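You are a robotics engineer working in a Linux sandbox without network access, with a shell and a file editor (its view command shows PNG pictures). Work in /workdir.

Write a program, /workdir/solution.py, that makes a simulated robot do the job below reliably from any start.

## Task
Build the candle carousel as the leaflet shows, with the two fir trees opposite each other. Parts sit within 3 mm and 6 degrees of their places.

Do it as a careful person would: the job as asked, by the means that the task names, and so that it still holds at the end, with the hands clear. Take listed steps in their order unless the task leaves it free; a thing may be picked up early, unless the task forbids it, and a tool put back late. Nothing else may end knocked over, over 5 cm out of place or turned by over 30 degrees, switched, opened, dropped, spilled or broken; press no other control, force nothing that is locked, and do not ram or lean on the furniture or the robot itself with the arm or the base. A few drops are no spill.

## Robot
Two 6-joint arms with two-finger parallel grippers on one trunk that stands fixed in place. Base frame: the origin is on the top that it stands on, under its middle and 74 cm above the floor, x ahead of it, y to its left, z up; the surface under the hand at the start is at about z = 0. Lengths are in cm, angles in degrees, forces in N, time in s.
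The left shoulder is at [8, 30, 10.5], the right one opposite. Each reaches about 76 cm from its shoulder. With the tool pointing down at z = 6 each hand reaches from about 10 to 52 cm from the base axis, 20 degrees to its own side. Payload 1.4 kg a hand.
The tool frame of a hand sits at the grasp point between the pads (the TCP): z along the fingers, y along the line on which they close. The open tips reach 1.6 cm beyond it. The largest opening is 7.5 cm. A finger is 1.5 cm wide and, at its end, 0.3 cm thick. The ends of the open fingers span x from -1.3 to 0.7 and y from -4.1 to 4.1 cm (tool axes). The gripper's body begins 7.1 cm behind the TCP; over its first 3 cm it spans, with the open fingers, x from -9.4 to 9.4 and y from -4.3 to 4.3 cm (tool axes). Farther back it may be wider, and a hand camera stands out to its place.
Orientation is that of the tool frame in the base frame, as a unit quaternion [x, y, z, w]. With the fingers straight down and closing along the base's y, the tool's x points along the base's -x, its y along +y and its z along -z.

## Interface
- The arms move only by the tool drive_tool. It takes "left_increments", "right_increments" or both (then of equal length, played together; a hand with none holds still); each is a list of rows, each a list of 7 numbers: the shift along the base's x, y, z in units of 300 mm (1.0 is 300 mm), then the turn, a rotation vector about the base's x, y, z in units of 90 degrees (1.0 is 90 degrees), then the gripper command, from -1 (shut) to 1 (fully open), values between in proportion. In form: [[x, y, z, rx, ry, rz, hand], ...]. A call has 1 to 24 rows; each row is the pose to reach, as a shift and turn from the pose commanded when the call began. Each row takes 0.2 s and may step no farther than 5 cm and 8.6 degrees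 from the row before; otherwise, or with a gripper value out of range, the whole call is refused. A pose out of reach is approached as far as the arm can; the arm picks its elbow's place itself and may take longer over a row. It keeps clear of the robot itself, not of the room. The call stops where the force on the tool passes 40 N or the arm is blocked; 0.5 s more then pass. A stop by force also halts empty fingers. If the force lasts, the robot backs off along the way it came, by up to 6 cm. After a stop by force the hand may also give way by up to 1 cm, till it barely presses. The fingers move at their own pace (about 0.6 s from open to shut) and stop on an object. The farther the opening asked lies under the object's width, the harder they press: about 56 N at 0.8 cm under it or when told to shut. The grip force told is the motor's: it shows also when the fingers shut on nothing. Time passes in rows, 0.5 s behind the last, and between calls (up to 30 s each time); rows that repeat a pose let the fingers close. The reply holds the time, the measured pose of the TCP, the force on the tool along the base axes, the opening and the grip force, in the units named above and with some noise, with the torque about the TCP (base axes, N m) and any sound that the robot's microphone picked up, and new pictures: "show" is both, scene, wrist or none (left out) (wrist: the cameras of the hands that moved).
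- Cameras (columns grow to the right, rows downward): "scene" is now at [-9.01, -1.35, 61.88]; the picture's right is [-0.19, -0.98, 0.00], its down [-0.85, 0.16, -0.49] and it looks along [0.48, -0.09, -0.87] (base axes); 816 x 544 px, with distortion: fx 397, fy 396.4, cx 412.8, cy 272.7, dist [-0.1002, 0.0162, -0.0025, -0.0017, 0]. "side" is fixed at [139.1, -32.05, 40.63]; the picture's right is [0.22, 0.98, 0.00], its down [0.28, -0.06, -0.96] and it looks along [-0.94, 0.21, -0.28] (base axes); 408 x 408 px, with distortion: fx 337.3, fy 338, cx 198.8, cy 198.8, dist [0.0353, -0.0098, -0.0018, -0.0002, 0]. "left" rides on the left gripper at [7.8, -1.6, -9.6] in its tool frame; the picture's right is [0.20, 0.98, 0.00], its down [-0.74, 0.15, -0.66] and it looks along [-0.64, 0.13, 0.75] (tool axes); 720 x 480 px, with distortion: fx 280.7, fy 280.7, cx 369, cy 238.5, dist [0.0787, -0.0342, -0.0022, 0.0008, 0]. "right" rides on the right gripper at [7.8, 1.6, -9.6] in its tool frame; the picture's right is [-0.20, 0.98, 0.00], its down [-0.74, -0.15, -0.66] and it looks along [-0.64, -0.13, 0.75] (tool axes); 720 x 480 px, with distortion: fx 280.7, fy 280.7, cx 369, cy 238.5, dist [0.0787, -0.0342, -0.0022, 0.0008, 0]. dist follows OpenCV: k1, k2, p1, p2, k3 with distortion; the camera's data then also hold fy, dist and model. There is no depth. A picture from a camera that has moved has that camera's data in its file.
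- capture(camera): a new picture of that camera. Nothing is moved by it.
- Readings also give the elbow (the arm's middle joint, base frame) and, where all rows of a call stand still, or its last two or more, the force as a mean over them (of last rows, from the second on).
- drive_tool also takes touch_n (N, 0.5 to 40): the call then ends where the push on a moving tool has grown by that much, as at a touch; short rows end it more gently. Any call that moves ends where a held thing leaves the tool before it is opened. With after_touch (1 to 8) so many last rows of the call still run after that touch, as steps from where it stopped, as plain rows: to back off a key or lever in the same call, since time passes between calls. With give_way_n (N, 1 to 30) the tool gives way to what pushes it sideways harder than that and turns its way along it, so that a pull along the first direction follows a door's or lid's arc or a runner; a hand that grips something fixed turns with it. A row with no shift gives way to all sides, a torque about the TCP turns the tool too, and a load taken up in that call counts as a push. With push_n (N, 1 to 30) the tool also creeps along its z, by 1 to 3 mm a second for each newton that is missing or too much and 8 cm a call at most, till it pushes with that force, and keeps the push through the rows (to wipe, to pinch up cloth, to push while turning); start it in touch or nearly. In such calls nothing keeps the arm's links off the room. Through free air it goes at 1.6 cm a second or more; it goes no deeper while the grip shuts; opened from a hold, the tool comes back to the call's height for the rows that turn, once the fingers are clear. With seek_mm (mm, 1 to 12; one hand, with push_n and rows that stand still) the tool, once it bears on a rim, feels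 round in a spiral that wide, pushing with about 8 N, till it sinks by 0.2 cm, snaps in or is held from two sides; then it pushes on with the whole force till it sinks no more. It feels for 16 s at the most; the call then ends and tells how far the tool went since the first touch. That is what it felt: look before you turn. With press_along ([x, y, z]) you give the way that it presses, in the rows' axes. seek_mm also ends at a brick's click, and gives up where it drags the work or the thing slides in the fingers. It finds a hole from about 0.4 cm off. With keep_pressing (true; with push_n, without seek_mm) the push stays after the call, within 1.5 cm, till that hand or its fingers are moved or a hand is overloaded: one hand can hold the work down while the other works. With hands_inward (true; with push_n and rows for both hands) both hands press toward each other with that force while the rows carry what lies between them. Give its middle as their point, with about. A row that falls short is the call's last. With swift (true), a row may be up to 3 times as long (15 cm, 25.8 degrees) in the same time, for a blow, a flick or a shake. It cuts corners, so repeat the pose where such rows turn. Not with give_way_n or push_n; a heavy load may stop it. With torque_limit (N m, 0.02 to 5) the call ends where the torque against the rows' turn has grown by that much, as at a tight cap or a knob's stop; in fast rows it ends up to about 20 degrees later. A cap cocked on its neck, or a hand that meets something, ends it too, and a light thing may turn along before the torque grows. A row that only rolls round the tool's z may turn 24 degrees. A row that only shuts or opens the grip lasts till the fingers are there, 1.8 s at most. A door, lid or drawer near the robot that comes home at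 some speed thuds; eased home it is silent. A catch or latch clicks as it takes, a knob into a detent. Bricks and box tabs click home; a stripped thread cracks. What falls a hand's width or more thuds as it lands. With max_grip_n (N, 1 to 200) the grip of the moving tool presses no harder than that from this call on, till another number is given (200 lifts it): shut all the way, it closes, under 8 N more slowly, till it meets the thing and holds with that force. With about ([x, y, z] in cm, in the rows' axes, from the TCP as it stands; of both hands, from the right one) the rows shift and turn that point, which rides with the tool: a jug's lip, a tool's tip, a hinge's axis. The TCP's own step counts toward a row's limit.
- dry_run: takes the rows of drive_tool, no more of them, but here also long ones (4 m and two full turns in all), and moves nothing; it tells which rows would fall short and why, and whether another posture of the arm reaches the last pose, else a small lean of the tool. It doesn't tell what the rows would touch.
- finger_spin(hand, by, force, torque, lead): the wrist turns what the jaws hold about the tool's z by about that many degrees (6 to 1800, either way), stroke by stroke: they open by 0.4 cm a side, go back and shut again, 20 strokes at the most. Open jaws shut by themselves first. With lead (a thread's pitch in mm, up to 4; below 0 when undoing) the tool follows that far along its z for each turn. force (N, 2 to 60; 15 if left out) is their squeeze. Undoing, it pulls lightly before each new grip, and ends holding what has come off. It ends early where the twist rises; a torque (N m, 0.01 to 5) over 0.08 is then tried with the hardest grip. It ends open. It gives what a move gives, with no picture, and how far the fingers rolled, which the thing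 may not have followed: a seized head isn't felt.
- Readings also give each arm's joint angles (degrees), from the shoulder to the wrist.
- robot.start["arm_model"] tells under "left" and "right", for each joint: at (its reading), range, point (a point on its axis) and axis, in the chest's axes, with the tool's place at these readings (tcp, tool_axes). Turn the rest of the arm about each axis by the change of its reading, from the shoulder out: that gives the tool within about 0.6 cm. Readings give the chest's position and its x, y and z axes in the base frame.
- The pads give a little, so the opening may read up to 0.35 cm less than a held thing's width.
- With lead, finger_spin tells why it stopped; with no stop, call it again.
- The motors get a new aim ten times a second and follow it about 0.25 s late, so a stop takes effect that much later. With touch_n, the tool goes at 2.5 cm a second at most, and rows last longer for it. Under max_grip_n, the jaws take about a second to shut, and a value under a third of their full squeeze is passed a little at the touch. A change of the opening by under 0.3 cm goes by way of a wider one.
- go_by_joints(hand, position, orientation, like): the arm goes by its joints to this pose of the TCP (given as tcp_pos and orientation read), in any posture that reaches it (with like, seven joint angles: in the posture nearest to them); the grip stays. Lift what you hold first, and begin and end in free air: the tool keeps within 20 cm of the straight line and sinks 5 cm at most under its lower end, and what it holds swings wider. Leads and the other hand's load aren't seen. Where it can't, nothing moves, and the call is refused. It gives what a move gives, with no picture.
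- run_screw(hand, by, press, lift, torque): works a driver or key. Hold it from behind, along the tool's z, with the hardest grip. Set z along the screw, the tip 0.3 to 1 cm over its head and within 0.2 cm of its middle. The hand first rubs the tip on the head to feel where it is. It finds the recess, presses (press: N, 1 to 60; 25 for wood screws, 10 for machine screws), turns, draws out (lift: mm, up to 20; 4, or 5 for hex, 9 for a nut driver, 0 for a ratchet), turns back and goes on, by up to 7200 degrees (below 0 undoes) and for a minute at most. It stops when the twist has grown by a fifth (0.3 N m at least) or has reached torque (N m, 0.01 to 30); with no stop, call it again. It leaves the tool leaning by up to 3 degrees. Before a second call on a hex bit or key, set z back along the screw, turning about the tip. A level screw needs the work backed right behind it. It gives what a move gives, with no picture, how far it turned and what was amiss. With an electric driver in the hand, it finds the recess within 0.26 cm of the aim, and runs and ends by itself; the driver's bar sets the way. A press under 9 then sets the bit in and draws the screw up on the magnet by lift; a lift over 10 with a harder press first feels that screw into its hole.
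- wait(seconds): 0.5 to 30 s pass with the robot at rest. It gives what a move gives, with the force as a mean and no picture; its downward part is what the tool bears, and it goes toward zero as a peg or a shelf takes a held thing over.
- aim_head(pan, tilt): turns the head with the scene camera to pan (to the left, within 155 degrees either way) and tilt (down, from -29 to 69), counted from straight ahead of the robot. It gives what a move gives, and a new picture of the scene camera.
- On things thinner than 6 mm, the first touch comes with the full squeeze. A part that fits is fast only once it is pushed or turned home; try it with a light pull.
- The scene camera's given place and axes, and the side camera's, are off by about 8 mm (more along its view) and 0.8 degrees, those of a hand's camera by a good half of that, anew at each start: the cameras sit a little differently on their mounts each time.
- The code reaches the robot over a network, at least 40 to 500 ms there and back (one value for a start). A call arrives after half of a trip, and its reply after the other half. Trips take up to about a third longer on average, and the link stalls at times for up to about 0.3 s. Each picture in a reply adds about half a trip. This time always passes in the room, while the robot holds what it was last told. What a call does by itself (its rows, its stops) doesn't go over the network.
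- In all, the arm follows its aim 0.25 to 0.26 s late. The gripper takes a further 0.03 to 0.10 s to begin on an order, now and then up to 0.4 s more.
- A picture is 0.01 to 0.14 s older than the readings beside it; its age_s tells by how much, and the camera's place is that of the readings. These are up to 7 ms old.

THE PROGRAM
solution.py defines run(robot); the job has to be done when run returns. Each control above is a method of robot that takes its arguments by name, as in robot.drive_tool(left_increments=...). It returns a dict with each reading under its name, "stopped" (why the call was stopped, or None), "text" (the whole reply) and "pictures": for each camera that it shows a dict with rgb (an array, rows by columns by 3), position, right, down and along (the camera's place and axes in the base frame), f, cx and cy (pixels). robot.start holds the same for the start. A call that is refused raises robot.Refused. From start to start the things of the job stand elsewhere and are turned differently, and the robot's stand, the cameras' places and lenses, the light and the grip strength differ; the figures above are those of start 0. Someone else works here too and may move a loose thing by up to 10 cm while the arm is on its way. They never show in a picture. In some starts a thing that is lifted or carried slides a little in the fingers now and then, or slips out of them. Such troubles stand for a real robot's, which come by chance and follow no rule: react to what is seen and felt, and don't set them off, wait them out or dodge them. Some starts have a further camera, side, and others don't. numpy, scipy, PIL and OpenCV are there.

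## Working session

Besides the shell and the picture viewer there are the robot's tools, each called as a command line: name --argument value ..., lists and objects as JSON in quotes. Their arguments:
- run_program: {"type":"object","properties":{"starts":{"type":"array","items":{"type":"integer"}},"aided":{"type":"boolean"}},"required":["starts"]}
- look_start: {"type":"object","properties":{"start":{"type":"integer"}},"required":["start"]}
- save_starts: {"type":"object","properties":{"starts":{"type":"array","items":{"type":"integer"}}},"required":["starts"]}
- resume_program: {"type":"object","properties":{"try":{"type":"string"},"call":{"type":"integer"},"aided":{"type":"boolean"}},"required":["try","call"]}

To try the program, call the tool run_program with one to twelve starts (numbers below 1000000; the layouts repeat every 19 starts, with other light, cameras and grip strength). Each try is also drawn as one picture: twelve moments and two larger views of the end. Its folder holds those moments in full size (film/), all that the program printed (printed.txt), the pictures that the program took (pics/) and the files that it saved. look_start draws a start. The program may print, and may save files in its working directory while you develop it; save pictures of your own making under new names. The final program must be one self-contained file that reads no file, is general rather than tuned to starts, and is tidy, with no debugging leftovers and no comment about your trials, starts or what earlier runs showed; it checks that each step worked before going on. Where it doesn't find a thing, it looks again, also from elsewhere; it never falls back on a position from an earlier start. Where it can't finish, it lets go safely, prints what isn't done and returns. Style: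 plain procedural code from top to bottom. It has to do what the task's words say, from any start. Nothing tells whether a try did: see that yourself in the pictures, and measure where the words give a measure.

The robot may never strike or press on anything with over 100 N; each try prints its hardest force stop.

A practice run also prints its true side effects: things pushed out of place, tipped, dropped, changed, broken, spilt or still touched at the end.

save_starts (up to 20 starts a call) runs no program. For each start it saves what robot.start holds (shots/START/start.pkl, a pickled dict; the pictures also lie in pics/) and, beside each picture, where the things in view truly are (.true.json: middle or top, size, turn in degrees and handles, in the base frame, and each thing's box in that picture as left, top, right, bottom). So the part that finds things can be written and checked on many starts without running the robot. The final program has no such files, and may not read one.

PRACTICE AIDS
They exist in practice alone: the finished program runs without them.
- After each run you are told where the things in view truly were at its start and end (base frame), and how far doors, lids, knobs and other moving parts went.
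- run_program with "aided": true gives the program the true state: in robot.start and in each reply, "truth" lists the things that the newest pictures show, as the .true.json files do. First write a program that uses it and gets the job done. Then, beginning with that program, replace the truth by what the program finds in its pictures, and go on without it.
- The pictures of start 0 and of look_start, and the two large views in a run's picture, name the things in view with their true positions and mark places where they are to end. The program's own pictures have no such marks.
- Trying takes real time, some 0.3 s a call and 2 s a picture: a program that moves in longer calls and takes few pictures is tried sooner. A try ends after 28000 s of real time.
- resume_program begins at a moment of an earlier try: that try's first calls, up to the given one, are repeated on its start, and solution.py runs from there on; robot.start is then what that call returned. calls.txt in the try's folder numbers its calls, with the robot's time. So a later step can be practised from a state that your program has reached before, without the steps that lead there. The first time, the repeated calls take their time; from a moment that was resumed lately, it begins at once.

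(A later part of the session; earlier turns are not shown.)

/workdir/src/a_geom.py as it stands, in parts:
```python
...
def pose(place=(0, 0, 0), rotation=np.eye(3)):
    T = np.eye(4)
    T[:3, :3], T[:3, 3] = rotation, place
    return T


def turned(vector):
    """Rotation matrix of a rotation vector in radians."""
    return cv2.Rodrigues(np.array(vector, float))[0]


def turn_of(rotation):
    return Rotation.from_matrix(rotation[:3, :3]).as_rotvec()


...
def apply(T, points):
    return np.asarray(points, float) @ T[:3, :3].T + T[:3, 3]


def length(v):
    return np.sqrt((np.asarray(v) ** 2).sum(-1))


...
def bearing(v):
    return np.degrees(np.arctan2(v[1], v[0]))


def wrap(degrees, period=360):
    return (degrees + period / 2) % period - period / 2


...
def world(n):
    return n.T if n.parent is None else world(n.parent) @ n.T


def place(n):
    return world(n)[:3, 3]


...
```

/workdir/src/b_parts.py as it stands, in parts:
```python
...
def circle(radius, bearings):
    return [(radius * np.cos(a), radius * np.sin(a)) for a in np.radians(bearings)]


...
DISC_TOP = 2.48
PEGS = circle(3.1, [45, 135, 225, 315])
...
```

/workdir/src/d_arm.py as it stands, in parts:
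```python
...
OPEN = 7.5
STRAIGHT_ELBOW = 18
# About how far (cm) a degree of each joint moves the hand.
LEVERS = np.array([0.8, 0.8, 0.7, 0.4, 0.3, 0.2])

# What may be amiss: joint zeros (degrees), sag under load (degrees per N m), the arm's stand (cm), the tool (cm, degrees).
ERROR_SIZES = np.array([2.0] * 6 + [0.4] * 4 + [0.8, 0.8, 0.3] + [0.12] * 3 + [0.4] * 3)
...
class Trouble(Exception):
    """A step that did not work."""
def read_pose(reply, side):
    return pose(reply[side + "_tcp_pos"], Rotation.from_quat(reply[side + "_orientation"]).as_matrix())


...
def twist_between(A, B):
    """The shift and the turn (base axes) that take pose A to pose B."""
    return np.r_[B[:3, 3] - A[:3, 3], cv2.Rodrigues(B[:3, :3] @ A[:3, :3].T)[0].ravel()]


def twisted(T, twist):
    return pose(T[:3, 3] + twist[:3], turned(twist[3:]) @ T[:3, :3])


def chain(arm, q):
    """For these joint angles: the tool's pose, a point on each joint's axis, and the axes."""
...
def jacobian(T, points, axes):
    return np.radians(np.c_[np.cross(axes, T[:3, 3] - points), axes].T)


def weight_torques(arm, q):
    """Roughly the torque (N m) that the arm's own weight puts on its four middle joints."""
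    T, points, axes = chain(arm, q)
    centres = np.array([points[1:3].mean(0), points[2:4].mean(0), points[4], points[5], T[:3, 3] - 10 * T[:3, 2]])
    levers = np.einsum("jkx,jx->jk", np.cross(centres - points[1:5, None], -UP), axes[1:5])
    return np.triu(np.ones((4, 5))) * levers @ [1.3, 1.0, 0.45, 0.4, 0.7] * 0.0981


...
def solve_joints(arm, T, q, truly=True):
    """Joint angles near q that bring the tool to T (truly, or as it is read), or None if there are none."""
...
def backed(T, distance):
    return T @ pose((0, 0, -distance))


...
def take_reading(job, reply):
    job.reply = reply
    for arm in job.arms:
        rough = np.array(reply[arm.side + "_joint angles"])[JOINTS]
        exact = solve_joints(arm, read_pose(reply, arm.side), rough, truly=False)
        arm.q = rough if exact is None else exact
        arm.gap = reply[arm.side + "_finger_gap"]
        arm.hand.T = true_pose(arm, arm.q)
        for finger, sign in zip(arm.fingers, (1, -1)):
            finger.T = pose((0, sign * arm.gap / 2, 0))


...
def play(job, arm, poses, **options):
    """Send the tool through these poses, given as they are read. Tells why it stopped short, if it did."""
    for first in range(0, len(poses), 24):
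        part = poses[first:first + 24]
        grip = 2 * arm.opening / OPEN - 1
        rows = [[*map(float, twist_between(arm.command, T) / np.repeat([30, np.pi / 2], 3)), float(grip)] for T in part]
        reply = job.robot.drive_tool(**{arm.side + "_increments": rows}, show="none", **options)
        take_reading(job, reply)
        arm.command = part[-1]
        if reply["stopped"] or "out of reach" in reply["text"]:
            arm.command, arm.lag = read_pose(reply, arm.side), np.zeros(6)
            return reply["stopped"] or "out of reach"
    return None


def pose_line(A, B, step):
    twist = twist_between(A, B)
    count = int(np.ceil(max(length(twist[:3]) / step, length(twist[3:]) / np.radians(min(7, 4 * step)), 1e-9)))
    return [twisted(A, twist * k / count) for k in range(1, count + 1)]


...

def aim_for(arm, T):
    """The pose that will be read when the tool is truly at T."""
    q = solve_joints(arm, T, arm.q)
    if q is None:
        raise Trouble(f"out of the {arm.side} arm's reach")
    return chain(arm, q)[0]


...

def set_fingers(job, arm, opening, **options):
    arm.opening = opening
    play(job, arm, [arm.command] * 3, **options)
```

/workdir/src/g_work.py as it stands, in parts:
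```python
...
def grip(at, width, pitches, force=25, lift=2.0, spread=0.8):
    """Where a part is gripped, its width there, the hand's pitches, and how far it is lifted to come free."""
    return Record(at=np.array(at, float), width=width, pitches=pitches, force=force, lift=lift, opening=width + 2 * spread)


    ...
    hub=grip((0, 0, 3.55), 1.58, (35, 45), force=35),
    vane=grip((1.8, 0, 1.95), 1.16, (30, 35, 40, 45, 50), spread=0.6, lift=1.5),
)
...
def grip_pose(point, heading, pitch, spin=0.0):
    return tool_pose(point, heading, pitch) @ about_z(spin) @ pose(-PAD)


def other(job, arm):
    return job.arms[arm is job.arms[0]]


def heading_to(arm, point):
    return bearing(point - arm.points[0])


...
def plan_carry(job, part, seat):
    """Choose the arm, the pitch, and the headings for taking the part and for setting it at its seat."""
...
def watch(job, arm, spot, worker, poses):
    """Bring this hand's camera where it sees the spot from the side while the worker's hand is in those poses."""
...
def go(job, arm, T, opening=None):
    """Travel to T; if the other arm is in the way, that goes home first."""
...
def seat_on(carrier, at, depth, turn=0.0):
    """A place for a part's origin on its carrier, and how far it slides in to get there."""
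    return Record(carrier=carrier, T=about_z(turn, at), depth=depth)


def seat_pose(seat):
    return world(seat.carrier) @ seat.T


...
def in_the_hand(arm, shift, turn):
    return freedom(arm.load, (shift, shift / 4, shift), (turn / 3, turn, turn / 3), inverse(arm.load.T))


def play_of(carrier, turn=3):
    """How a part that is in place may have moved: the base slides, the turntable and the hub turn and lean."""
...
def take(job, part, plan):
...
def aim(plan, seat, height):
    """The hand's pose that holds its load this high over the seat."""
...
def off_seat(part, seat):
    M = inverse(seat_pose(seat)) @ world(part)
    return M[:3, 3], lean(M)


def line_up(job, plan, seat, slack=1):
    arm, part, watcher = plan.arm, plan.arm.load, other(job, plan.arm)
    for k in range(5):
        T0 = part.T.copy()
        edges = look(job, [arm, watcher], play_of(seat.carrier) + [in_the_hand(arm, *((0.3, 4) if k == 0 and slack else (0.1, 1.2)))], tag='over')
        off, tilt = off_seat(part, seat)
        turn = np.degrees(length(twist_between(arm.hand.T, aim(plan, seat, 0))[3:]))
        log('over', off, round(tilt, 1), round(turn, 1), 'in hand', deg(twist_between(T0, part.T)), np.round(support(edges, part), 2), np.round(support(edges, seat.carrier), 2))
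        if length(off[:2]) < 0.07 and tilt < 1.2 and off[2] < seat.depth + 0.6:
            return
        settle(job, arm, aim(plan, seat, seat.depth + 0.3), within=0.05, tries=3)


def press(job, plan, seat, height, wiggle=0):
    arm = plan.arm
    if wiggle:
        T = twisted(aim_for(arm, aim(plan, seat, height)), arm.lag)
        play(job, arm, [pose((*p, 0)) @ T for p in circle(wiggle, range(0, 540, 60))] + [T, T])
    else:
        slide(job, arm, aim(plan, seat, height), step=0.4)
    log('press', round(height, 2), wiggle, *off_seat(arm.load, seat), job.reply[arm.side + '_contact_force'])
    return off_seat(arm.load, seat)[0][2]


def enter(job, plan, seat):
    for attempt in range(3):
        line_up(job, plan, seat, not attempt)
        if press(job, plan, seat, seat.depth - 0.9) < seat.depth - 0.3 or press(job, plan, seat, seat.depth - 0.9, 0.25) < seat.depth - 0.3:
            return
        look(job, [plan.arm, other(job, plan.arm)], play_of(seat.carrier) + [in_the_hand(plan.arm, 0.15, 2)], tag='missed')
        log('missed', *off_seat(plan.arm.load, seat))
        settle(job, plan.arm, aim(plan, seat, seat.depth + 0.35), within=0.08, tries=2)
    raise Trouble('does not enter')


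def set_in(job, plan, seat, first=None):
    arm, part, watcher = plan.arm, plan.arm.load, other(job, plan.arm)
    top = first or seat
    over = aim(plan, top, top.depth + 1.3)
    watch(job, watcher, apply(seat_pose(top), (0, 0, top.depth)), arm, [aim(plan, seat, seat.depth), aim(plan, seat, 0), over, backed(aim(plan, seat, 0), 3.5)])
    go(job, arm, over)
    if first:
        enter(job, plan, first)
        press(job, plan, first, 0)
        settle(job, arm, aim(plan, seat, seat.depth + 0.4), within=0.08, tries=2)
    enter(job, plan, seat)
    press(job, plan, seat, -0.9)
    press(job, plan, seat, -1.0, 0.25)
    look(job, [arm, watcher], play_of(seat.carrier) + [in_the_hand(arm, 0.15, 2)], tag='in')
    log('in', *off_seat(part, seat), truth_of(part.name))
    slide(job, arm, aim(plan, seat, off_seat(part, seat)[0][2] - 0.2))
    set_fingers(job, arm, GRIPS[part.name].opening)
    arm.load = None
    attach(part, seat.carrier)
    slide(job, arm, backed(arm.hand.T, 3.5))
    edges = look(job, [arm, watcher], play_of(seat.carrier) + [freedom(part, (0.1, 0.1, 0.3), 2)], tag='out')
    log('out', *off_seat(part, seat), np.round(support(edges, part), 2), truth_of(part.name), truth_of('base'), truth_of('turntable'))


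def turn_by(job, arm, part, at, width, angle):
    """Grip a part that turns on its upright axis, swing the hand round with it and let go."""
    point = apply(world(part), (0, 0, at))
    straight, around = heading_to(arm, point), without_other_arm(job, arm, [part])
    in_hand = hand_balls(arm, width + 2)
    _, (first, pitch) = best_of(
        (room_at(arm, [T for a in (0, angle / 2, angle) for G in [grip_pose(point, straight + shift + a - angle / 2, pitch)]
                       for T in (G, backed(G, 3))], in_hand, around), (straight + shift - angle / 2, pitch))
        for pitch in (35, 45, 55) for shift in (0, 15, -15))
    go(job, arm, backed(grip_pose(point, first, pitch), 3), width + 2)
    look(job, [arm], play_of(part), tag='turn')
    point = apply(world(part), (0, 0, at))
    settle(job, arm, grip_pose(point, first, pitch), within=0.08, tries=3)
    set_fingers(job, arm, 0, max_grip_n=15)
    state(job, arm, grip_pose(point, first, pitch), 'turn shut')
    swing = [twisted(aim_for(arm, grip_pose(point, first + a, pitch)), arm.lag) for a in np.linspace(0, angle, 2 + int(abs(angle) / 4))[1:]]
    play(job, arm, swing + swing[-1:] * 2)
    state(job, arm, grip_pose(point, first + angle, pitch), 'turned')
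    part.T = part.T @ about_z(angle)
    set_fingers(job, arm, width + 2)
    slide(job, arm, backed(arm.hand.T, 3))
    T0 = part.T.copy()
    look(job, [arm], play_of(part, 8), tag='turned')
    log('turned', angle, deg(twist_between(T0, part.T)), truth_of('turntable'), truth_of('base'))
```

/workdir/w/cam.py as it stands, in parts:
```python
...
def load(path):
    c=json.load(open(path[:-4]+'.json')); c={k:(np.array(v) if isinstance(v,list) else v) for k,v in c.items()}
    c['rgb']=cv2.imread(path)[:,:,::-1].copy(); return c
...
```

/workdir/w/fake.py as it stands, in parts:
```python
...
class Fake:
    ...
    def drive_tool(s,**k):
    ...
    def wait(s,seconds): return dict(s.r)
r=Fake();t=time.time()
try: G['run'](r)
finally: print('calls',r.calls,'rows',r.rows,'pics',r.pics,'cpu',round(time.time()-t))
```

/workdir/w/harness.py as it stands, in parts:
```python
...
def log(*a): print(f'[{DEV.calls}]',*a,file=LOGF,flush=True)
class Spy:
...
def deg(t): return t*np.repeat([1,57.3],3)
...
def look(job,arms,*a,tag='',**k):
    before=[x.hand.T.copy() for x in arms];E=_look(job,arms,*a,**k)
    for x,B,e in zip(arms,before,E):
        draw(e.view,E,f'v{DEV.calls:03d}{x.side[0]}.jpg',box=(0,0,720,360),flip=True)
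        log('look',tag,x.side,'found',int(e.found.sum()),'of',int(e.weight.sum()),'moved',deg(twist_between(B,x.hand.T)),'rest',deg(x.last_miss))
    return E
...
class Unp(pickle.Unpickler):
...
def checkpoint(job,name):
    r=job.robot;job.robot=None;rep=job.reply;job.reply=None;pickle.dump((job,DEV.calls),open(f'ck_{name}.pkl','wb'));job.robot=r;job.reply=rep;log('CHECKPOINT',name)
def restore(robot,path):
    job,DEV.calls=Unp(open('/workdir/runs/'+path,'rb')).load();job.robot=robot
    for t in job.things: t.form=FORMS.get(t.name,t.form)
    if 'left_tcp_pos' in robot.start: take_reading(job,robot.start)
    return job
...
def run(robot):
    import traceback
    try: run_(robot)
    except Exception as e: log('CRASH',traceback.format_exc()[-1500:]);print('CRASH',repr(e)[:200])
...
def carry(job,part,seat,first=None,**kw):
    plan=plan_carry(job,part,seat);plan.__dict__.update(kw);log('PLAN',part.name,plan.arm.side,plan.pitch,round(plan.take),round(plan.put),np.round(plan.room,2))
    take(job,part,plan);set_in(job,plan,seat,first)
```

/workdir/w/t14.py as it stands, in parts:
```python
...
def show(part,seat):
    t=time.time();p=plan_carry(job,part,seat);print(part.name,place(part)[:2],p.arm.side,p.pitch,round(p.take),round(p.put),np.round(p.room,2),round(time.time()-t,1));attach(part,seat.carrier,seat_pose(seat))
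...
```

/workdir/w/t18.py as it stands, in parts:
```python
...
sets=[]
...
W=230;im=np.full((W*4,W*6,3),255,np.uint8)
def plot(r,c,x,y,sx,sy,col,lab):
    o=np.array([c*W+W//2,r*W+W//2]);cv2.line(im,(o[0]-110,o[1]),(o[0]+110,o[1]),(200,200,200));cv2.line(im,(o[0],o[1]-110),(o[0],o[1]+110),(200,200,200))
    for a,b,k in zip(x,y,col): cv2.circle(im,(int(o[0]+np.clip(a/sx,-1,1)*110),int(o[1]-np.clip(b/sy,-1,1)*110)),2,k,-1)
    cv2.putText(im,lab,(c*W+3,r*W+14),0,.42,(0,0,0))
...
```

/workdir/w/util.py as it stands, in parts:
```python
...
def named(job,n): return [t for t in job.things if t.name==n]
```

View /workdir/w/a.png

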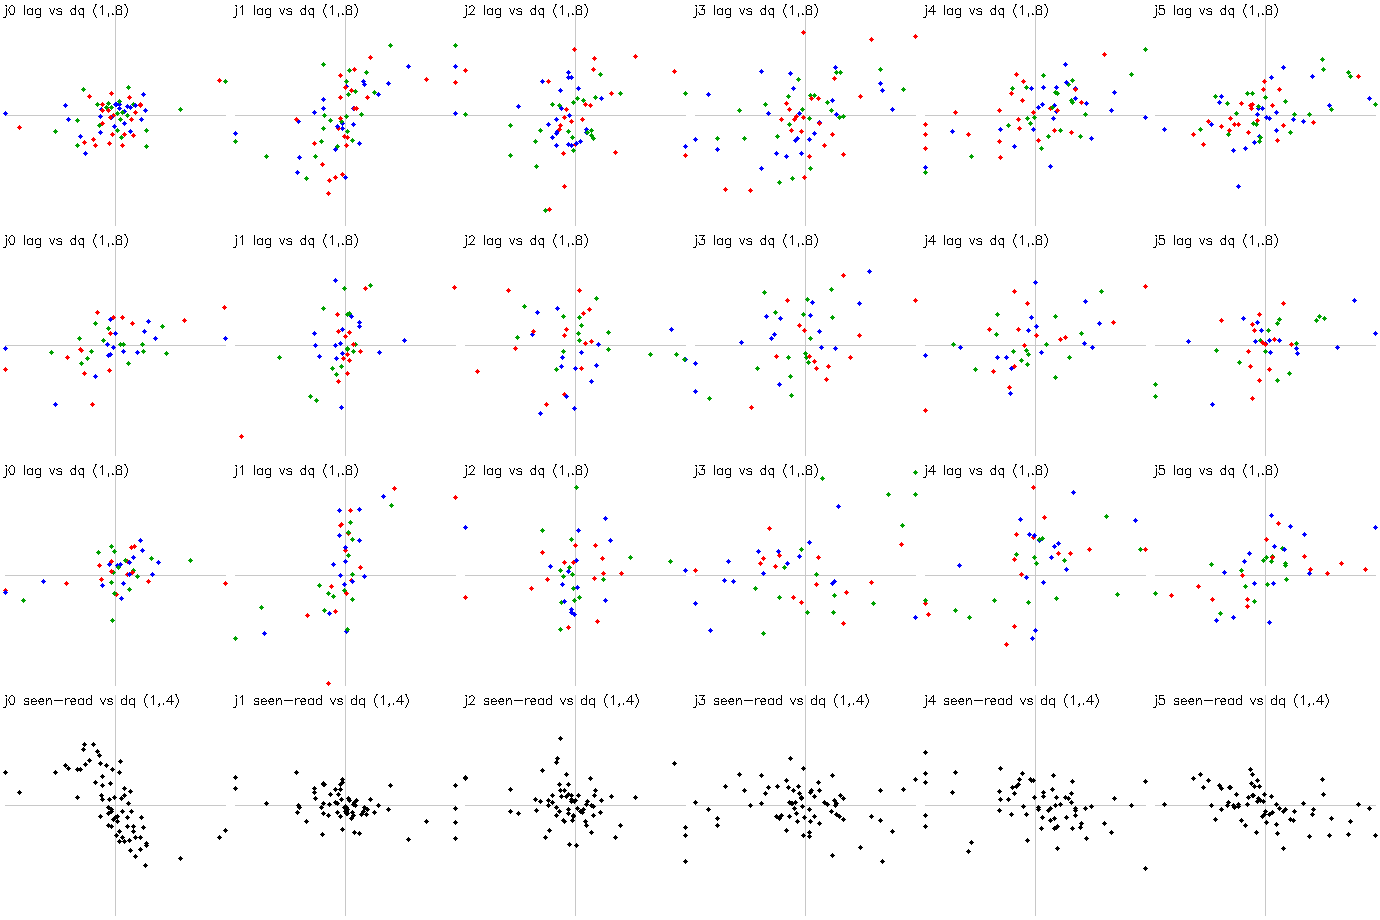

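```bash
cd /workdir && export OMP_NUM_THREADS=1 && cat > w/t19.py <<'E'
exec(open('/workdir/w/t18.py').read().split('W=230')[0])
S=sets[0];q=np.array([d['q'] for d in S]);c=np.array([d['cmd'] for d in S]);ro=np.array([d['rough'] for d in S])
X=np.array([np.linalg.solve(d['J'],d['seen']) for d in S]);X-=X.mean(0);print('rough-q',(ro-q).mean(0),(ro-q).std(0))
H=165;im=np.full((H*6,1450,3),255,np.uint8)
for j in range(6):
    m=c[:,j].mean();s=(H/2-5)/np.abs(c[:,j]-m).max()
    for y,col in((c,(0,0,0)),(q,(0,0,255)),(q+X,(255,0,0))):
        P=np.c_[20+np.arange(len(c))*20,j*H+H/2-(y[:,j]-m)*s].astype(np.int32);cv2.polylines(im,[P],False,col,1,cv2.LINE_AA)
    cv2.putText(im,f'j{j} half range {np.abs(c[:,j]-m).max():.2f} black cmd red read blue seen',(3,j*H+12),0,.42,(0,0,0))
cv2.imwrite('/workdir/w/a.png',im)
E
python3 w/t19.py
```

```text
rough-q [-0.    0.   -0.03  0.04  0.   -0.01] [0.04 0.06 0.08 0.07 0.08 0.06]
```

View /workdir/w/a.png

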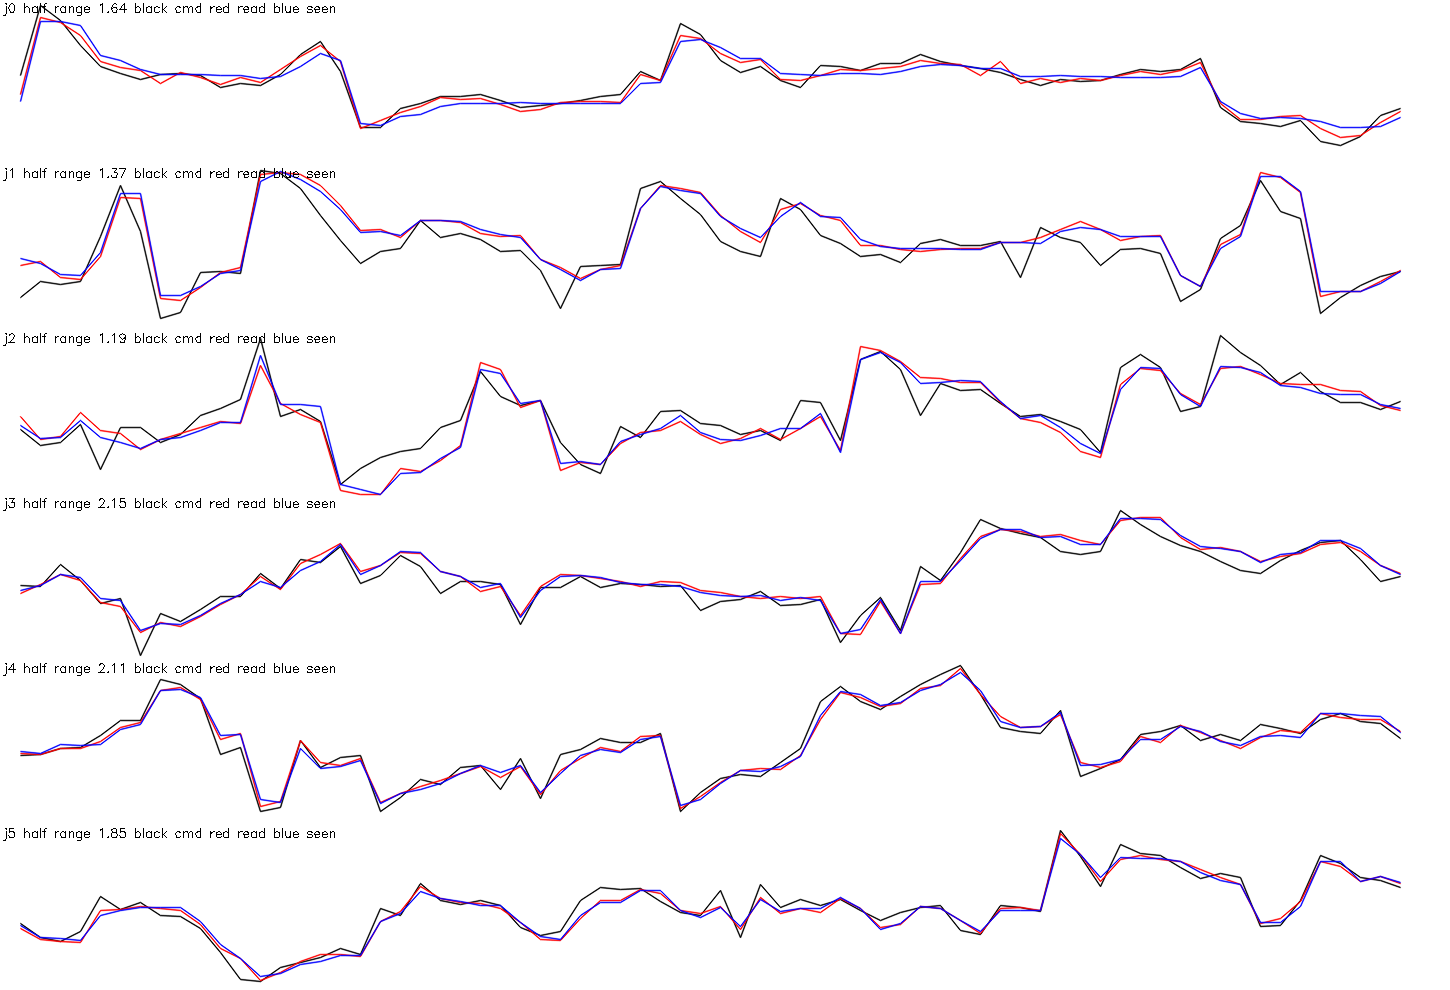

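```bash
cd /workdir && export OMP_NUM_THREADS=1 && cat > w/t20.py <<'E'
exec(open('/workdir/w/t18.py').read().split('for i,S in')[0])
for i,S in enumerate(sets):
    c=np.array([d['cmd'] for d in S]);q=np.array([d['q'] for d in S]);col=[(0,0,255) if d['hold'] else (255,0,0) for d in S][1:]
    for j in range(6): plot(i,j,c[1:,j]-q[:-1,j],np.diff(q[:,j]),1.2,1.2,col,f'j{j} dq vs demand (1.2)')
S=sets[0];q=np.array([d['q'] for d in S]);c=np.array([d['cmd'] for d in S]);col=[(0,0,255) if d['hold'] else (255,0,0) for d in S][1:]
X=np.array([np.linalg.solve(d['J'],d['seen']) for d in S]);X-=X.mean(0);s=q+X
for j in range(6): plot(3,j,c[1:,j]-s[:-1,j],np.diff(s[:,j]),1.2,1.2,col,f'j{j} dseen vs demand')
cv2.imwrite('/workdir/w/a.png',im)
# play operator between reading and truth
for j in range(6):
    out=[]
    for b in np.arange(0,.41,.05):
        p=[q[0,j]]
        for v in q[1:,j]: p.append(np.clip(p[-1],v-b,v+b))
        out.append(np.std((s[:,j]-p)[2:]))
    print(j,'play',np.round(out,3),'| reg on lag',np.polyfit((c-q)[:,j],X[:,j],1)[0].round(2))
for j in range(6):
    out=[]
    for b in np.arange(0,.61,.05):
        p=[c[0,j]]
        for v in c[1:,j]: p.append(np.clip(p[-1],v-b,v+b))
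        out.append(np.std((s[:,j]-p)[2:]))
    print(j,'play on cmd',np.round(out,3))
E
python3 w/t20.py
```

```text
0 play [0.12 0.08 0.06 0.05 0.08 0.11 0.15 0.18 0.2 ] | reg on lag -0.31
1 play [0.05 0.06 0.08 0.12 0.15 0.18 0.21 0.24 0.28] | reg on lag -0.02
2 play [0.08 0.08 0.11 0.14 0.17 0.2  0.22 0.24 0.26] | reg on lag 0.14
3 play [0.07 0.08 0.1  0.14 0.17 0.21 0.24 0.27 0.3 ] | reg on lag 0.09
4 play [0.08 0.08 0.1  0.13 0.17 0.2  0.23 0.27 0.29] | reg on lag 0.01
5 play [0.06 0.05 0.08 0.12 0.16 0.2  0.22 0.24 0.26] | reg on lag -0.01
0 play on cmd [0.19 0.16 0.13 0.1  0.08 0.08 0.1  0.13 0.14 0.16 0.18 0.2  0.21]
1 play on cmd [0.27 0.23 0.2  0.17 0.14 0.13 0.14 0.15 0.18 0.2  0.23 0.26 0.28]
2 play on cmd [0.22 0.19 0.18 0.17 0.18 0.2  0.22 0.24 0.26 0.29 0.32 0.33 0.35]
3 play on cmd [0.24 0.22 0.2  0.19 0.18 0.18 0.18 0.2  0.22 0.25 0.27 0.29 0.3 ]
4 play on cmd [0.21 0.19 0.17 0.16 0.16 0.16 0.18 0.2  0.22 0.24 0.26 0.29 0.31]
5 play on cmd [0.18 0.15 0.13 0.13 0.14 0.16 0.18 0.2  0.23 0.24 0.26 0.28 0.3 ]
```

View /workdir/w/a.png

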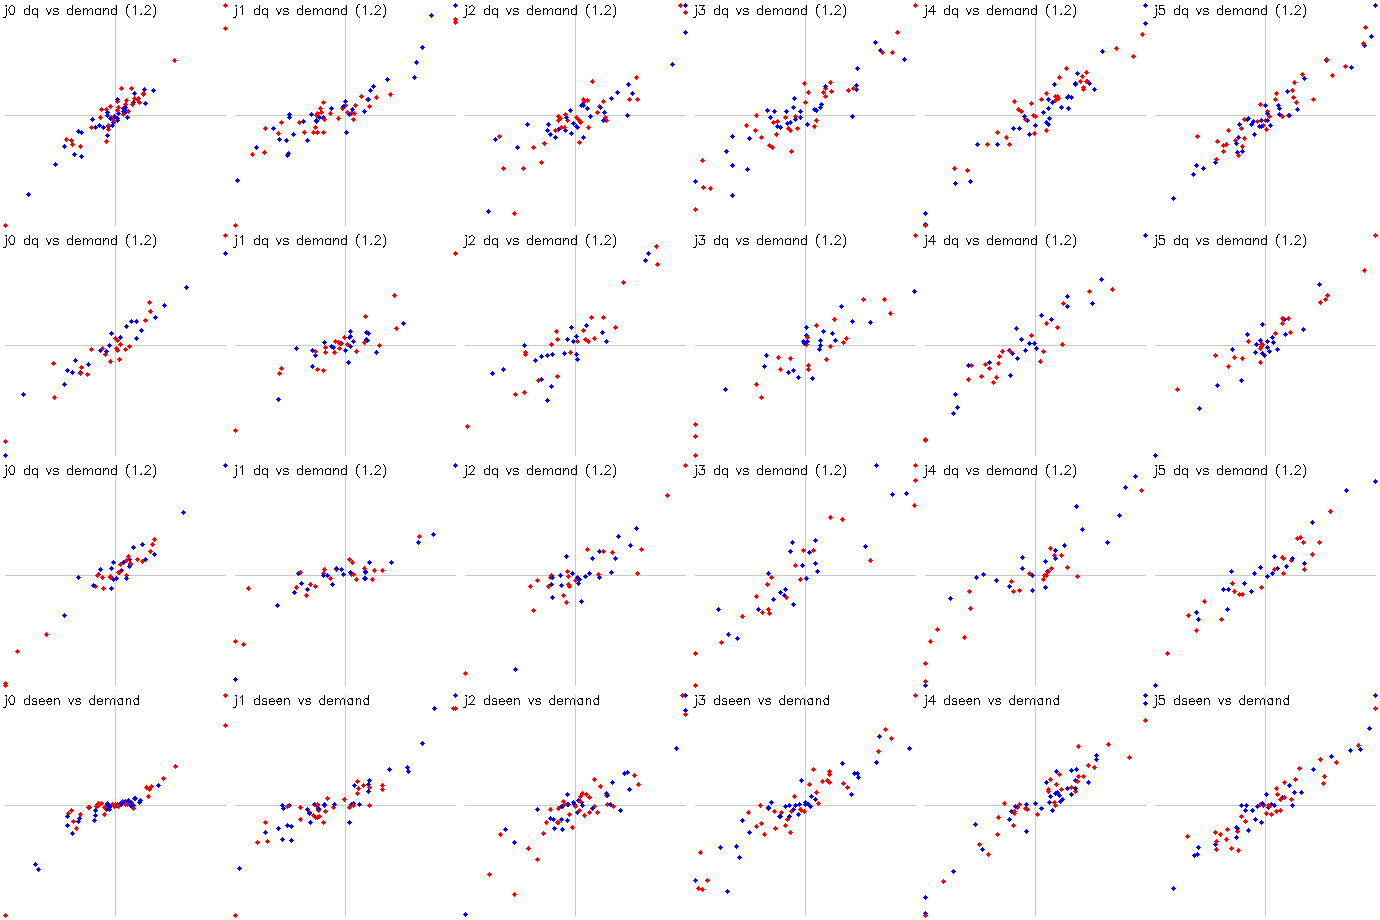

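```bash
cd /workdir && export OMP_NUM_THREADS=1 && cat > w/t21.py <<'E'
exec(open('/workdir/w/t18.py').read().split('W=230')[0])
K=np.repeat([1,57.3],3)
for S in sets:
    c=np.array([d['cmd'] for d in S]);q=np.array([d['q'] for d in S]);ro=np.array([d['rough'] for d in S]);J=S[0]['J']
    e=c-q;print('lag sd',e.std(0),'cart',(e@J.T).std(0)*K,'autocorr',np.array([np.corrcoef(e[1:,j],e[:-1,j])[0,1] for j in range(6)]))
    print(' rough: lag sd',(c-ro).std(0))
    A=np.c_[c[1:]-q[:-1],np.diff(c,axis=0),np.ones(len(c)-1)];B=np.diff(q,axis=0);W=np.linalg.lstsq(A,B,rcond=None)[0];R=B-A@W
    print(' resid',R.std(0),'cart',(R@J.T).std(0)*K)
    if S is sets[0]: print(W.T);print(np.corrcoef(R.T));print(np.corrcoef(e.T))
    print(' lag corr with dcmd size',[round(np.corrcoef(np.abs(R[:,j]),np.abs(np.diff(c,axis=0)).sum(1))[0,1],2) for j in range(6)])
E
python3 w/t21.py
```

```text
lag sd [0.13 0.26 0.24 0.25 0.19 0.17] cart [0.1  0.09 0.19 0.21 0.34 0.24] autocorr [0.29 0.36 0.37 0.26 0.21 0.17]
 rough: lag sd [0.13 0.26 0.21 0.23 0.19 0.18]
 resid [0.09 0.15 0.17 0.15 0.13 0.12] cart [0.05 0.06 0.1  0.12 0.18 0.15]
[[ 0.8  -0.01  0.02  0.04  0.01 -0.04  0.03  0.02 -0.05 -0.04 -0.03  0.07  0.  ]
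 [ 0.05  0.73  0.05 -0.12 -0.17 -0.15 -0.03 -0.03 -0.06  0.02  0.16  0.1   0.12]
 [-0.19 -0.09  0.64  0.2   0.25  0.1   0.23  0.11  0.12 -0.09 -0.26 -0.1  -0.06]
 [ 0.15  0.14  0.15  0.61 -0.22  0.09 -0.16 -0.16 -0.18  0.08  0.21 -0.06  0.07]
 [ 0.01 -0.06  0.04  0.12  0.7   0.13  0.02  0.   -0.04 -0.1   0.09 -0.13 -0.03]
 [-0.05  0.06  0.01  0.01 -0.04  0.65  0.12 -0.09 -0.03  0.    0.07  0.14 -0.01]]
[[ 1.    0.17 -0.16  0.02  0.36  0.09]
 [ 0.17  1.   -0.43  0.29 -0.15 -0.1 ]
 [-0.16 -0.43  1.   -0.55  0.14 -0.01]
 [ 0.02  0.29 -0.55  1.   -0.2  -0.07]
 [ 0.36 -0.15  0.14 -0.2   1.    0.5 ]
 [ 0.09 -0.1  -0.01 -0.07  0.5   1.  ]]
[[ 1.   -0.   -0.16  0.11  0.17 -0.1 ]
 [-0.    1.   -0.23  0.26 -0.01  0.07]
 [-0.16 -0.23  1.   -0.5   0.04 -0.05]
 [ 0.11  0.26 -0.5   1.   -0.19 -0.05]
 [ 0.17 -0.01  0.04 -0.19  1.    0.33]
 [-0.1   0.07 -0.05 -0.05  0.33  1.  ]]
 lag corr with dcmd size [np.float64(0.1), np.float64(0.27), np.float64(0.07), np.float64(0.04), np.float64(0.03), np.float64(-0.12)]
lag sd [0.15 0.24 0.22 0.24 0.2  0.18] cart [0.1  0.08 0.16 0.21 0.3  0.19] autocorr [0.32 0.31 0.18 0.17 0.26 0.34]
 rough: lag sd [0.15 0.23 0.22 0.24 0.2  0.18]
 resid [0.09 0.1  0.18 0.15 0.13 0.11] cart [0.05 0.04 0.06 0.09 0.12 0.12]
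 lag corr with dcmd size [np.float64(-0.04), np.float64(0.06), np.float64(0.17), np.float64(0.0), np.float64(0.08), np.float64(0.09)]
lag sd [0.13 0.32 0.22 0.27 0.27 0.19] cart [0.1  0.13 0.26 0.34 0.37 0.26] autocorr [0.53 0.42 0.37 0.18 0.09 0.06]
 rough: lag sd [0.13 0.32 0.21 0.27 0.24 0.18]
 resid [0.08 0.13 0.16 0.17 0.14 0.11] cart [0.05 0.06 0.13 0.17 0.17 0.13]
 lag corr with dcmd size [np.float64(-0.17), np.float64(-0.23), np.float64(0.09), np.float64(-0.13), np.float64(-0.11), np.float64(0.04)]
```

```bash
cd /workdir && export OMP_NUM_THREADS=1
python3 - <<'E'
p='src/d_arm.py';s=open(p).read()
a=s.index("def aim_for(");b=s.index("def set_fingers(")
s=s[:a]+'''def follow(job, arm, poses):
    """Move the hand through these true poses; each joint is told a little more, to get over its friction."""
    q, lead, read = arm.q, np.zeros(6), []
    for T in poses:
        q, before = solve_joints(arm, T, q), q
        if q is None:
            raise Trouble(f"out of the {arm.side} arm's reach")
        lead = np.clip(lead + (q - before) / 0.15, -1, 1)
        read += pose_line((read or [arm.command])[-1], chain(arm, q + arm.lag + lead * FRICTION)[0], 3.5)
    stop = play(job, arm, read)
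    if stop:
        raise Trouble(f"the {arm.side} arm was stopped: {stop}")
    return q - arm.q


def slide(job, arm, T, step=0.8):
    return follow(job, arm, pose_line(arm.hand.T, T, step))


def settle(job, arm, T, within=0.05, tries=3):
    """Bring the hand to T through free air, and correct till its readings say that it is there."""
    for _ in range(tries):
        arm.lag = np.clip(arm.lag + 0.35 * slide(job, arm, T), -0.8, 0.8)
        miss = twist_between(arm.hand.T, T)
        if length(miss[:2]) < within and abs(miss[2]) < 2 * within and length(miss[3:]) < 0.15 * within:
            break


'''+s[b:]
s=s.replace("STRAIGHT_ELBOW = 18\n","STRAIGHT_ELBOW = 18\n# Degrees by which each joint trails its command, and the play of the first, which its reading does not show.\nFRICTION = np.array([0.24, 0.38, 0.25, 0.25, 0.25, 0.18])\nPLAY = np.array([0.13, 0, 0, 0, 0, 0])\n")
s=s.replace("        arm.q = rough if exact is None else exact\n","        read = rough if exact is None else exact\n        arm.q = np.clip(arm.q, read - PLAY, read + PLAY)\n")
s=s.replace('''        if reply["stopped"] or "out of reach" in reply["text"]:''','''        if reply["stopped"] or "out of reach" in reply["text"]:''')
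open(p,'w').write(s)
p='src/g_work.py';s=open(p).read()
a=s.index("def press(");b=s.index("def set_in(")
s=s[:a]+'''def press(job, plan, seat, height, wiggle=0):
    arm, T = plan.arm, aim(plan, seat, height)
    if wiggle:
        follow(job, arm, [pose((*p, 0)) @ T for p in circle(wiggle, range(0, 420, 60))] + [T])
    else:
        slide(job, arm, T, step=0.3)
    log('press', round(height, 2), wiggle, *off_seat(arm.load, seat), job.reply[arm.side + '_contact_force'])
    return off_seat(arm.load, seat)[0][2]


def enter(job, plan, seat):
    for attempt in range(6):
        line_up(job, plan, seat, not attempt)
        if press(job, plan, seat, seat.depth - 0.55) < seat.depth - 0.25 or press(job, plan, seat, seat.depth - 0.55, 0.15) < seat.depth - 0.25:
            return
        look(job, [plan.arm, other(job, plan.arm)], play_of(seat.carrier) + [in_the_hand(plan.arm, 0.15, 2)], tag='missed')
        log('missed', *off_seat(plan.arm.load, seat))
        settle(job, plan.arm, aim(plan, seat, seat.depth + 0.3), within=0.08, tries=2)
    raise Trouble('does not enter')


'''+s[b:]
s=s.replace("    press(job, plan, seat, -0.9)\n    press(job, plan, seat, -1.0, 0.25)\n","    if press(job, plan, seat, -0.5) > 0.12: press(job, plan, seat, -0.6, 0.2)\n")
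s=s.replace("""    swing = [twisted(aim_for(arm, grip_pose(point, first + a, pitch)), arm.lag) for a in np.linspace(0, angle, 2 + int(abs(angle) / 4))[1:]]
    play(job, arm, swing + swing[-1:] * 2)
""","""    follow(job, arm, [grip_pose(point, first + a, pitch) for a in np.linspace(0, angle, 2 + int(abs(angle) / 4))[1:]])
""")
s=s.replace("vane=grip((1.8, 0, 1.95), 1.16, (30, 35, 40, 45, 50), spread=0.6, lift=1.5)","vane=grip((1.0, 0, 1.95), 1.16, (30, 35, 40, 45, 50), force=45, spread=0.6, lift=1.5)")
s=s.replace("tag='over')","tag='over')").replace("if length(off[:2]) < 0.07 and tilt","if length(off[:2]) < 0.1 and tilt")
open(p,'w').write(s)
p='w/harness.py';s=open(p).read()
s=s.replace("    if 'left_tcp_pos' in robot.start","    for a in job.arms: a.lag=np.zeros(6)\n    for t in job.things: t.T=pose(t.T[:3,3],turned(turn_of(t.T)))\n    if 'left_tcp_pos' in robot.start")
s+='''_play=play;PL=[]
def play(job,arm,poses,**k):
    q0=arm.q;s=_play(job,arm,poses,**k);r=job.reply
    PL.append(dict(call=DEV.calls,side=arm.side,n=len(poses),cmd=solve_joints(arm,arm.command,arm.q,False),q0=q0,q=arm.q,read=solve_joints(arm,read_pose(r,arm.side),arm.q,False),F=np.r_[r[arm.side+'_contact_force'],r[arm.side+'_moment']],J=jacobian(*chain(arm,arm.q)),tq=weight_torques(arm,arm.q)))
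    pickle.dump(PL,open('pl.pkl','wb'));return s
'''
open(p,'w').write(s)
E
cat > w/x4.py <<'E'
def run_(robot):
    st=int(os.getcwd().split('start')[-1].split('_')[0])
    robot=Spy(robot);job=restore(robot,{1:'011_start1/ck_tt.pkl',2:'011_start2/ck_h.pkl'}[st]);L,R=job.arms
    tt,=named(job,'turntable');base,=named(job,'base');hub,=named(job,'hub')
    if st==1:
        figs=[named(job,'toadstool')[0],named(job,'tree')[1],named(job,'snowman')[0],named(job,'tree')[0]]
        near=heading_to(L,place(base))+180
        k0=int(np.argmin([abs(wrap(bearing(world(tt)[:2,:2]@p)-near)) for p in PEGS]))
        for k,f in enumerate(figs):
            p=PEGS[(k0+k)%4];a=wrap(near-bearing(world(tt)[:2,:2]@p))
            if abs(a)>25: turn_by(job,L,tt,15,.62,a)
            carry(job,f,seat_on(tt,(*p,DISC_TOP),.72));checkpoint(job,f'f{k}')
    if st==2:
        for k in range(4): play(job,R,[R.command]*(1+k%2*3));log('hold',deg(twist_between(R.command,read_pose(job.reply,'right'))))
        for k in range(3): take_reading(job,robot.wait(seconds=.5));log('wait',deg(twist_between(R.command,read_pose(job.reply,'right'))))
        near=heading_to(R,place(base))+180;k=int(round((near-bearing(world(hub)[:3,0]))/60))
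        seat=seat_on(hub,(*circle(2.25,[60*k])[0],1.6),.94,60*k);v=named(job,'vane')[3]
        plan=plan_carry(job,v,seat);plan.pitch=40;log('PLAN',plan.arm.side,plan.put,plan.room)
        take(job,v,plan);over=aim(plan,seat,2.2)
        watch(job,L,apply(seat_pose(seat),(0,0,.94)),R,[aim(plan,seat,.94),aim(plan,seat,0),over,backed(aim(plan,seat,0),3.5)]);go(job,R,over)
        line_up(job,plan,seat);checkpoint(job,'over')
        for n in range(14):
            settle(job,R,aim(plan,seat,1.25),tries=2);y0=bearing(world(hub)[:3,0])
            look(job,[R,L],play_of(hub)+[in_the_hand(R,.05,.7)]);log('peck',n,*off_seat(v,seat),'hub turned',round(bearing(world(hub)[:3,0])-y0,1))
            if length(off_seat(v,seat)[0][:2])>.12: settle(job,R,aim(plan,seat,1.2),tries=2)
            h=press(job,plan,seat,.4);y0=bearing(world(hub)[:3,0]);T0=v.T.copy()
            look(job,[R,L],play_of(hub)+[in_the_hand(R,.05,.7)]);log('   seen',*off_seat(v,seat),'hub turned',round(bearing(world(hub)[:3,0])-y0,1),'in hand',deg(twist_between(T0,v.T)))
            if h>.7: press(job,plan,seat,.4,.15)
E
./mk w/x4.py; for s in 1 2; do python3 - <<E
import re
s=open('/workdir/w/fake.py').read()
if 'ck=' not in s:
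    s=s.replace("r=Fake();","r=Fake()\nif len(sys.argv)>2:\n    ck=Unp(open('/workdir/runs/'+sys.argv[2],'rb')).load()[0]\n    for a in ck.arms: r.arm[a.side].q=a.q;r.cmd[a.side]=a.command;r.drive_tool(**{a.side+'_increments':[[0]*6+[1]]})\n    r.start=dict(r.r)\n")
    open('/workdir/w/fake.py','w').write(s)
E
done; python3 w/fake.py 1 011_start1/ck_tt.pkl; python3 w/fake.py 2 011_start2/ck_h.pkl; grep -A25 CRASH /tmp/fake_start[12]/log.txt; tail -1 runs/011_start2/calls.txt; sed -n 38,42p runs/011_start1/calls.txt; head -2 runs/011_start1/calls.txt
```

```text
calls 115 rows 684 pics 54 cpu 40
calls 62 rows 165 pics 64 cpu 23
204 323.9 s capture
38 67.2 s drive_tool
39 67.3 s capture
40 67.5 s capture
41 75.0 s drive_tool
42 80.8 s drive_tool
1 3.5 s drive_tool
2 3.6 s capture
```

resume_program --try "runs/011_start1" --call 40 --aided true

```text
start 1: the program ran to its end; ended at 83 s after 4 calls; force stops 0; side effects: none; picture: runs/014_start1/film.png
truly, at the start (base frame, cm): carousel base middle [41.0, -9.9, 2.8], turned 135.0 degrees; carousel turntable middle [23.3, -2.8, 9.3], turned 135.0 degrees; wooden fir tree middle [35.4, 7.1, 3.5], turned 135.0 degrees; wooden snowman middle [27.6, 14.8, 3.4], turned 135.0 degrees; wooden fir tree middle [31.5, 11.0, 3.5], turned 135.0 degrees; wooden toadstool middle [23.7, 18.7, 2.8], turned 135.0 degrees; red candle middle [40.7, 12.4, 4.2], turned 135.0 degrees; red candle middle [36.8, 16.3, 4.2], turned 135.0 degrees; red candle middle [32.9, 20.2, 4.2], turned 135.0 degrees; red candle middle [29.0, 24.0, 4.2], turned 135.0 degrees; carousel pillar middle [15.6, 2.8, 7.9], turned 135.0 degrees; carousel pillar middle [11.3, 7.1, 7.9], turned 135.0 degrees; carousel crossbar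 middle [24.4, 8.8, 1.3], turned 135.0 degrees; carousel hub middle [59.0, -7.4, 3.2], turned 135.0 degrees; carousel vane middle [72.5, -25.8, 2.5], turned -135.0 degrees; carousel vane middle [67.5, -20.9, 2.5], turned -135.0 degrees
truly, at the end (base frame, cm): carousel base middle [41.0, -9.9, 2.8], turned 135.0 degrees; carousel turntable middle [41.0, -9.9, 11.7], turned 106.0 degrees; wooden fir tree middle [35.4, 7.1, 3.5], turned 135.0 degrees; wooden snowman middle [27.6, 14.8, 3.4], turned 135.0 degrees; wooden fir tree middle [31.5, 11.0, 3.5], turned 135.0 degrees; wooden toadstool middle [23.7, 18.7, 2.8], turned 135.0 degrees; red candle middle [40.7, 12.4, 4.2], turned 135.0 degrees; red candle middle [36.8, 16.3, 4.2], turned 135.0 degrees; red candle middle [32.9, 20.2, 4.2], turned 135.0 degrees; red candle middle [29.0, 24.0, 4.2], turned 135.0 degrees; carousel pillar middle [15.6, 2.8, 7.9], turned 135.0 degrees; carousel pillar middle [11.3, 7.1, 7.9], turned 135.0 degrees; carousel crossbar middle [24.4, 8.8, 1.3], turned 135.0 degrees; carousel hub middle [59.0, -7.4, 3.2], turned 135.0 degrees; carousel vane middle [72.5, -25.8, 2.5], turned -135.0 degrees; carousel vane middle [67.5, -20.9, 2.5], turned -135.0 degrees
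CRASH Trouble('the left arm was stopped: out of reach')
```

resume_program --try "runs/011_start2" --call 204 --aided true

```text
start 2: the program ran to its end; ended at 461 s after 136 calls; force stops 0; side effects: carousel vane6 is still touched; picture: runs/015_start2/film.png
truly, at the start (base frame, cm): carousel base middle [41.0, -9.9, 2.8], turned 135.0 degrees; carousel turntable middle [23.3, -2.8, 9.3], turned 135.0 degrees; wooden fir tree middle [35.4, 7.1, 3.5], turned 135.0 degrees; wooden snowman middle [27.6, 14.8, 3.4], turned 135.0 degrees; wooden fir tree middle [31.5, 11.0, 3.5], turned 135.0 degrees; wooden toadstool middle [23.7, 18.7, 2.8], turned 135.0 degrees; red candle middle [40.7, 12.4, 4.2], turned 135.0 degrees; red candle middle [36.8, 16.3, 4.2], turned 135.0 degrees; red candle middle [32.9, 20.2, 4.2], turned 135.0 degrees; red candle middle [29.0, 24.0, 4.2], turned 135.0 degrees; carousel pillar middle [15.6, 2.8, 7.9], turned 135.0 degrees; carousel pillar middle [11.3, 7.1, 7.9], turned 135.0 degrees; carousel crossbar middle [24.4, 8.8, 1.3], turned 135.0 degrees; carousel hub middle [59.0, -7.4, 3.2], turned 135.0 degrees; carousel vane middle [72.5, -25.8, 2.5], turned -135.0 degrees; carousel vane middle [67.5, -20.9, 2.5], turned -135.0 degrees
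truly, at the end (base frame, cm): carousel base middle [41.0, -9.9, 2.8], turned 135.0 degrees; carousel turntable middle [41.0, -10.0, 11.7], turned 108.0 degrees; wooden fir tree middle [35.4, 7.1, 3.5], turned 135.0 degrees; wooden snowman middle [27.6, 14.8, 3.4], turned 135.0 degrees; wooden fir tree middle [31.5, 11.0, 3.5], turned 135.0 degrees; wooden toadstool middle [23.7, 18.7, 2.8], turned 135.0 degrees; red candle middle [40.7, 12.4, 4.2], turned 135.0 degrees; red candle middle [36.8, 16.3, 4.2], turned 135.0 degrees; red candle middle [32.9, 20.2, 4.2], turned 135.0 degrees; red candle middle [29.0, 24.0, 4.2], turned 135.0 degrees; carousel pillar middle [45.8, -14.7, 10.3], turned 83.0 degrees; carousel pillar middle [36.2, -5.1, 10.3], turned 163.0 degrees; carousel crossbar middle [41.0, -9.9, 16.6], turned 135.0 degrees; carousel hub middle [41.0, -10.1, 21.1], turned 118.0 degrees; carousel vane middle [72.4, -25.8, 2.5], turned -136.0 degrees; carousel vane middle [67.5, -20.8, 2.5], turned -136.0 degrees
```

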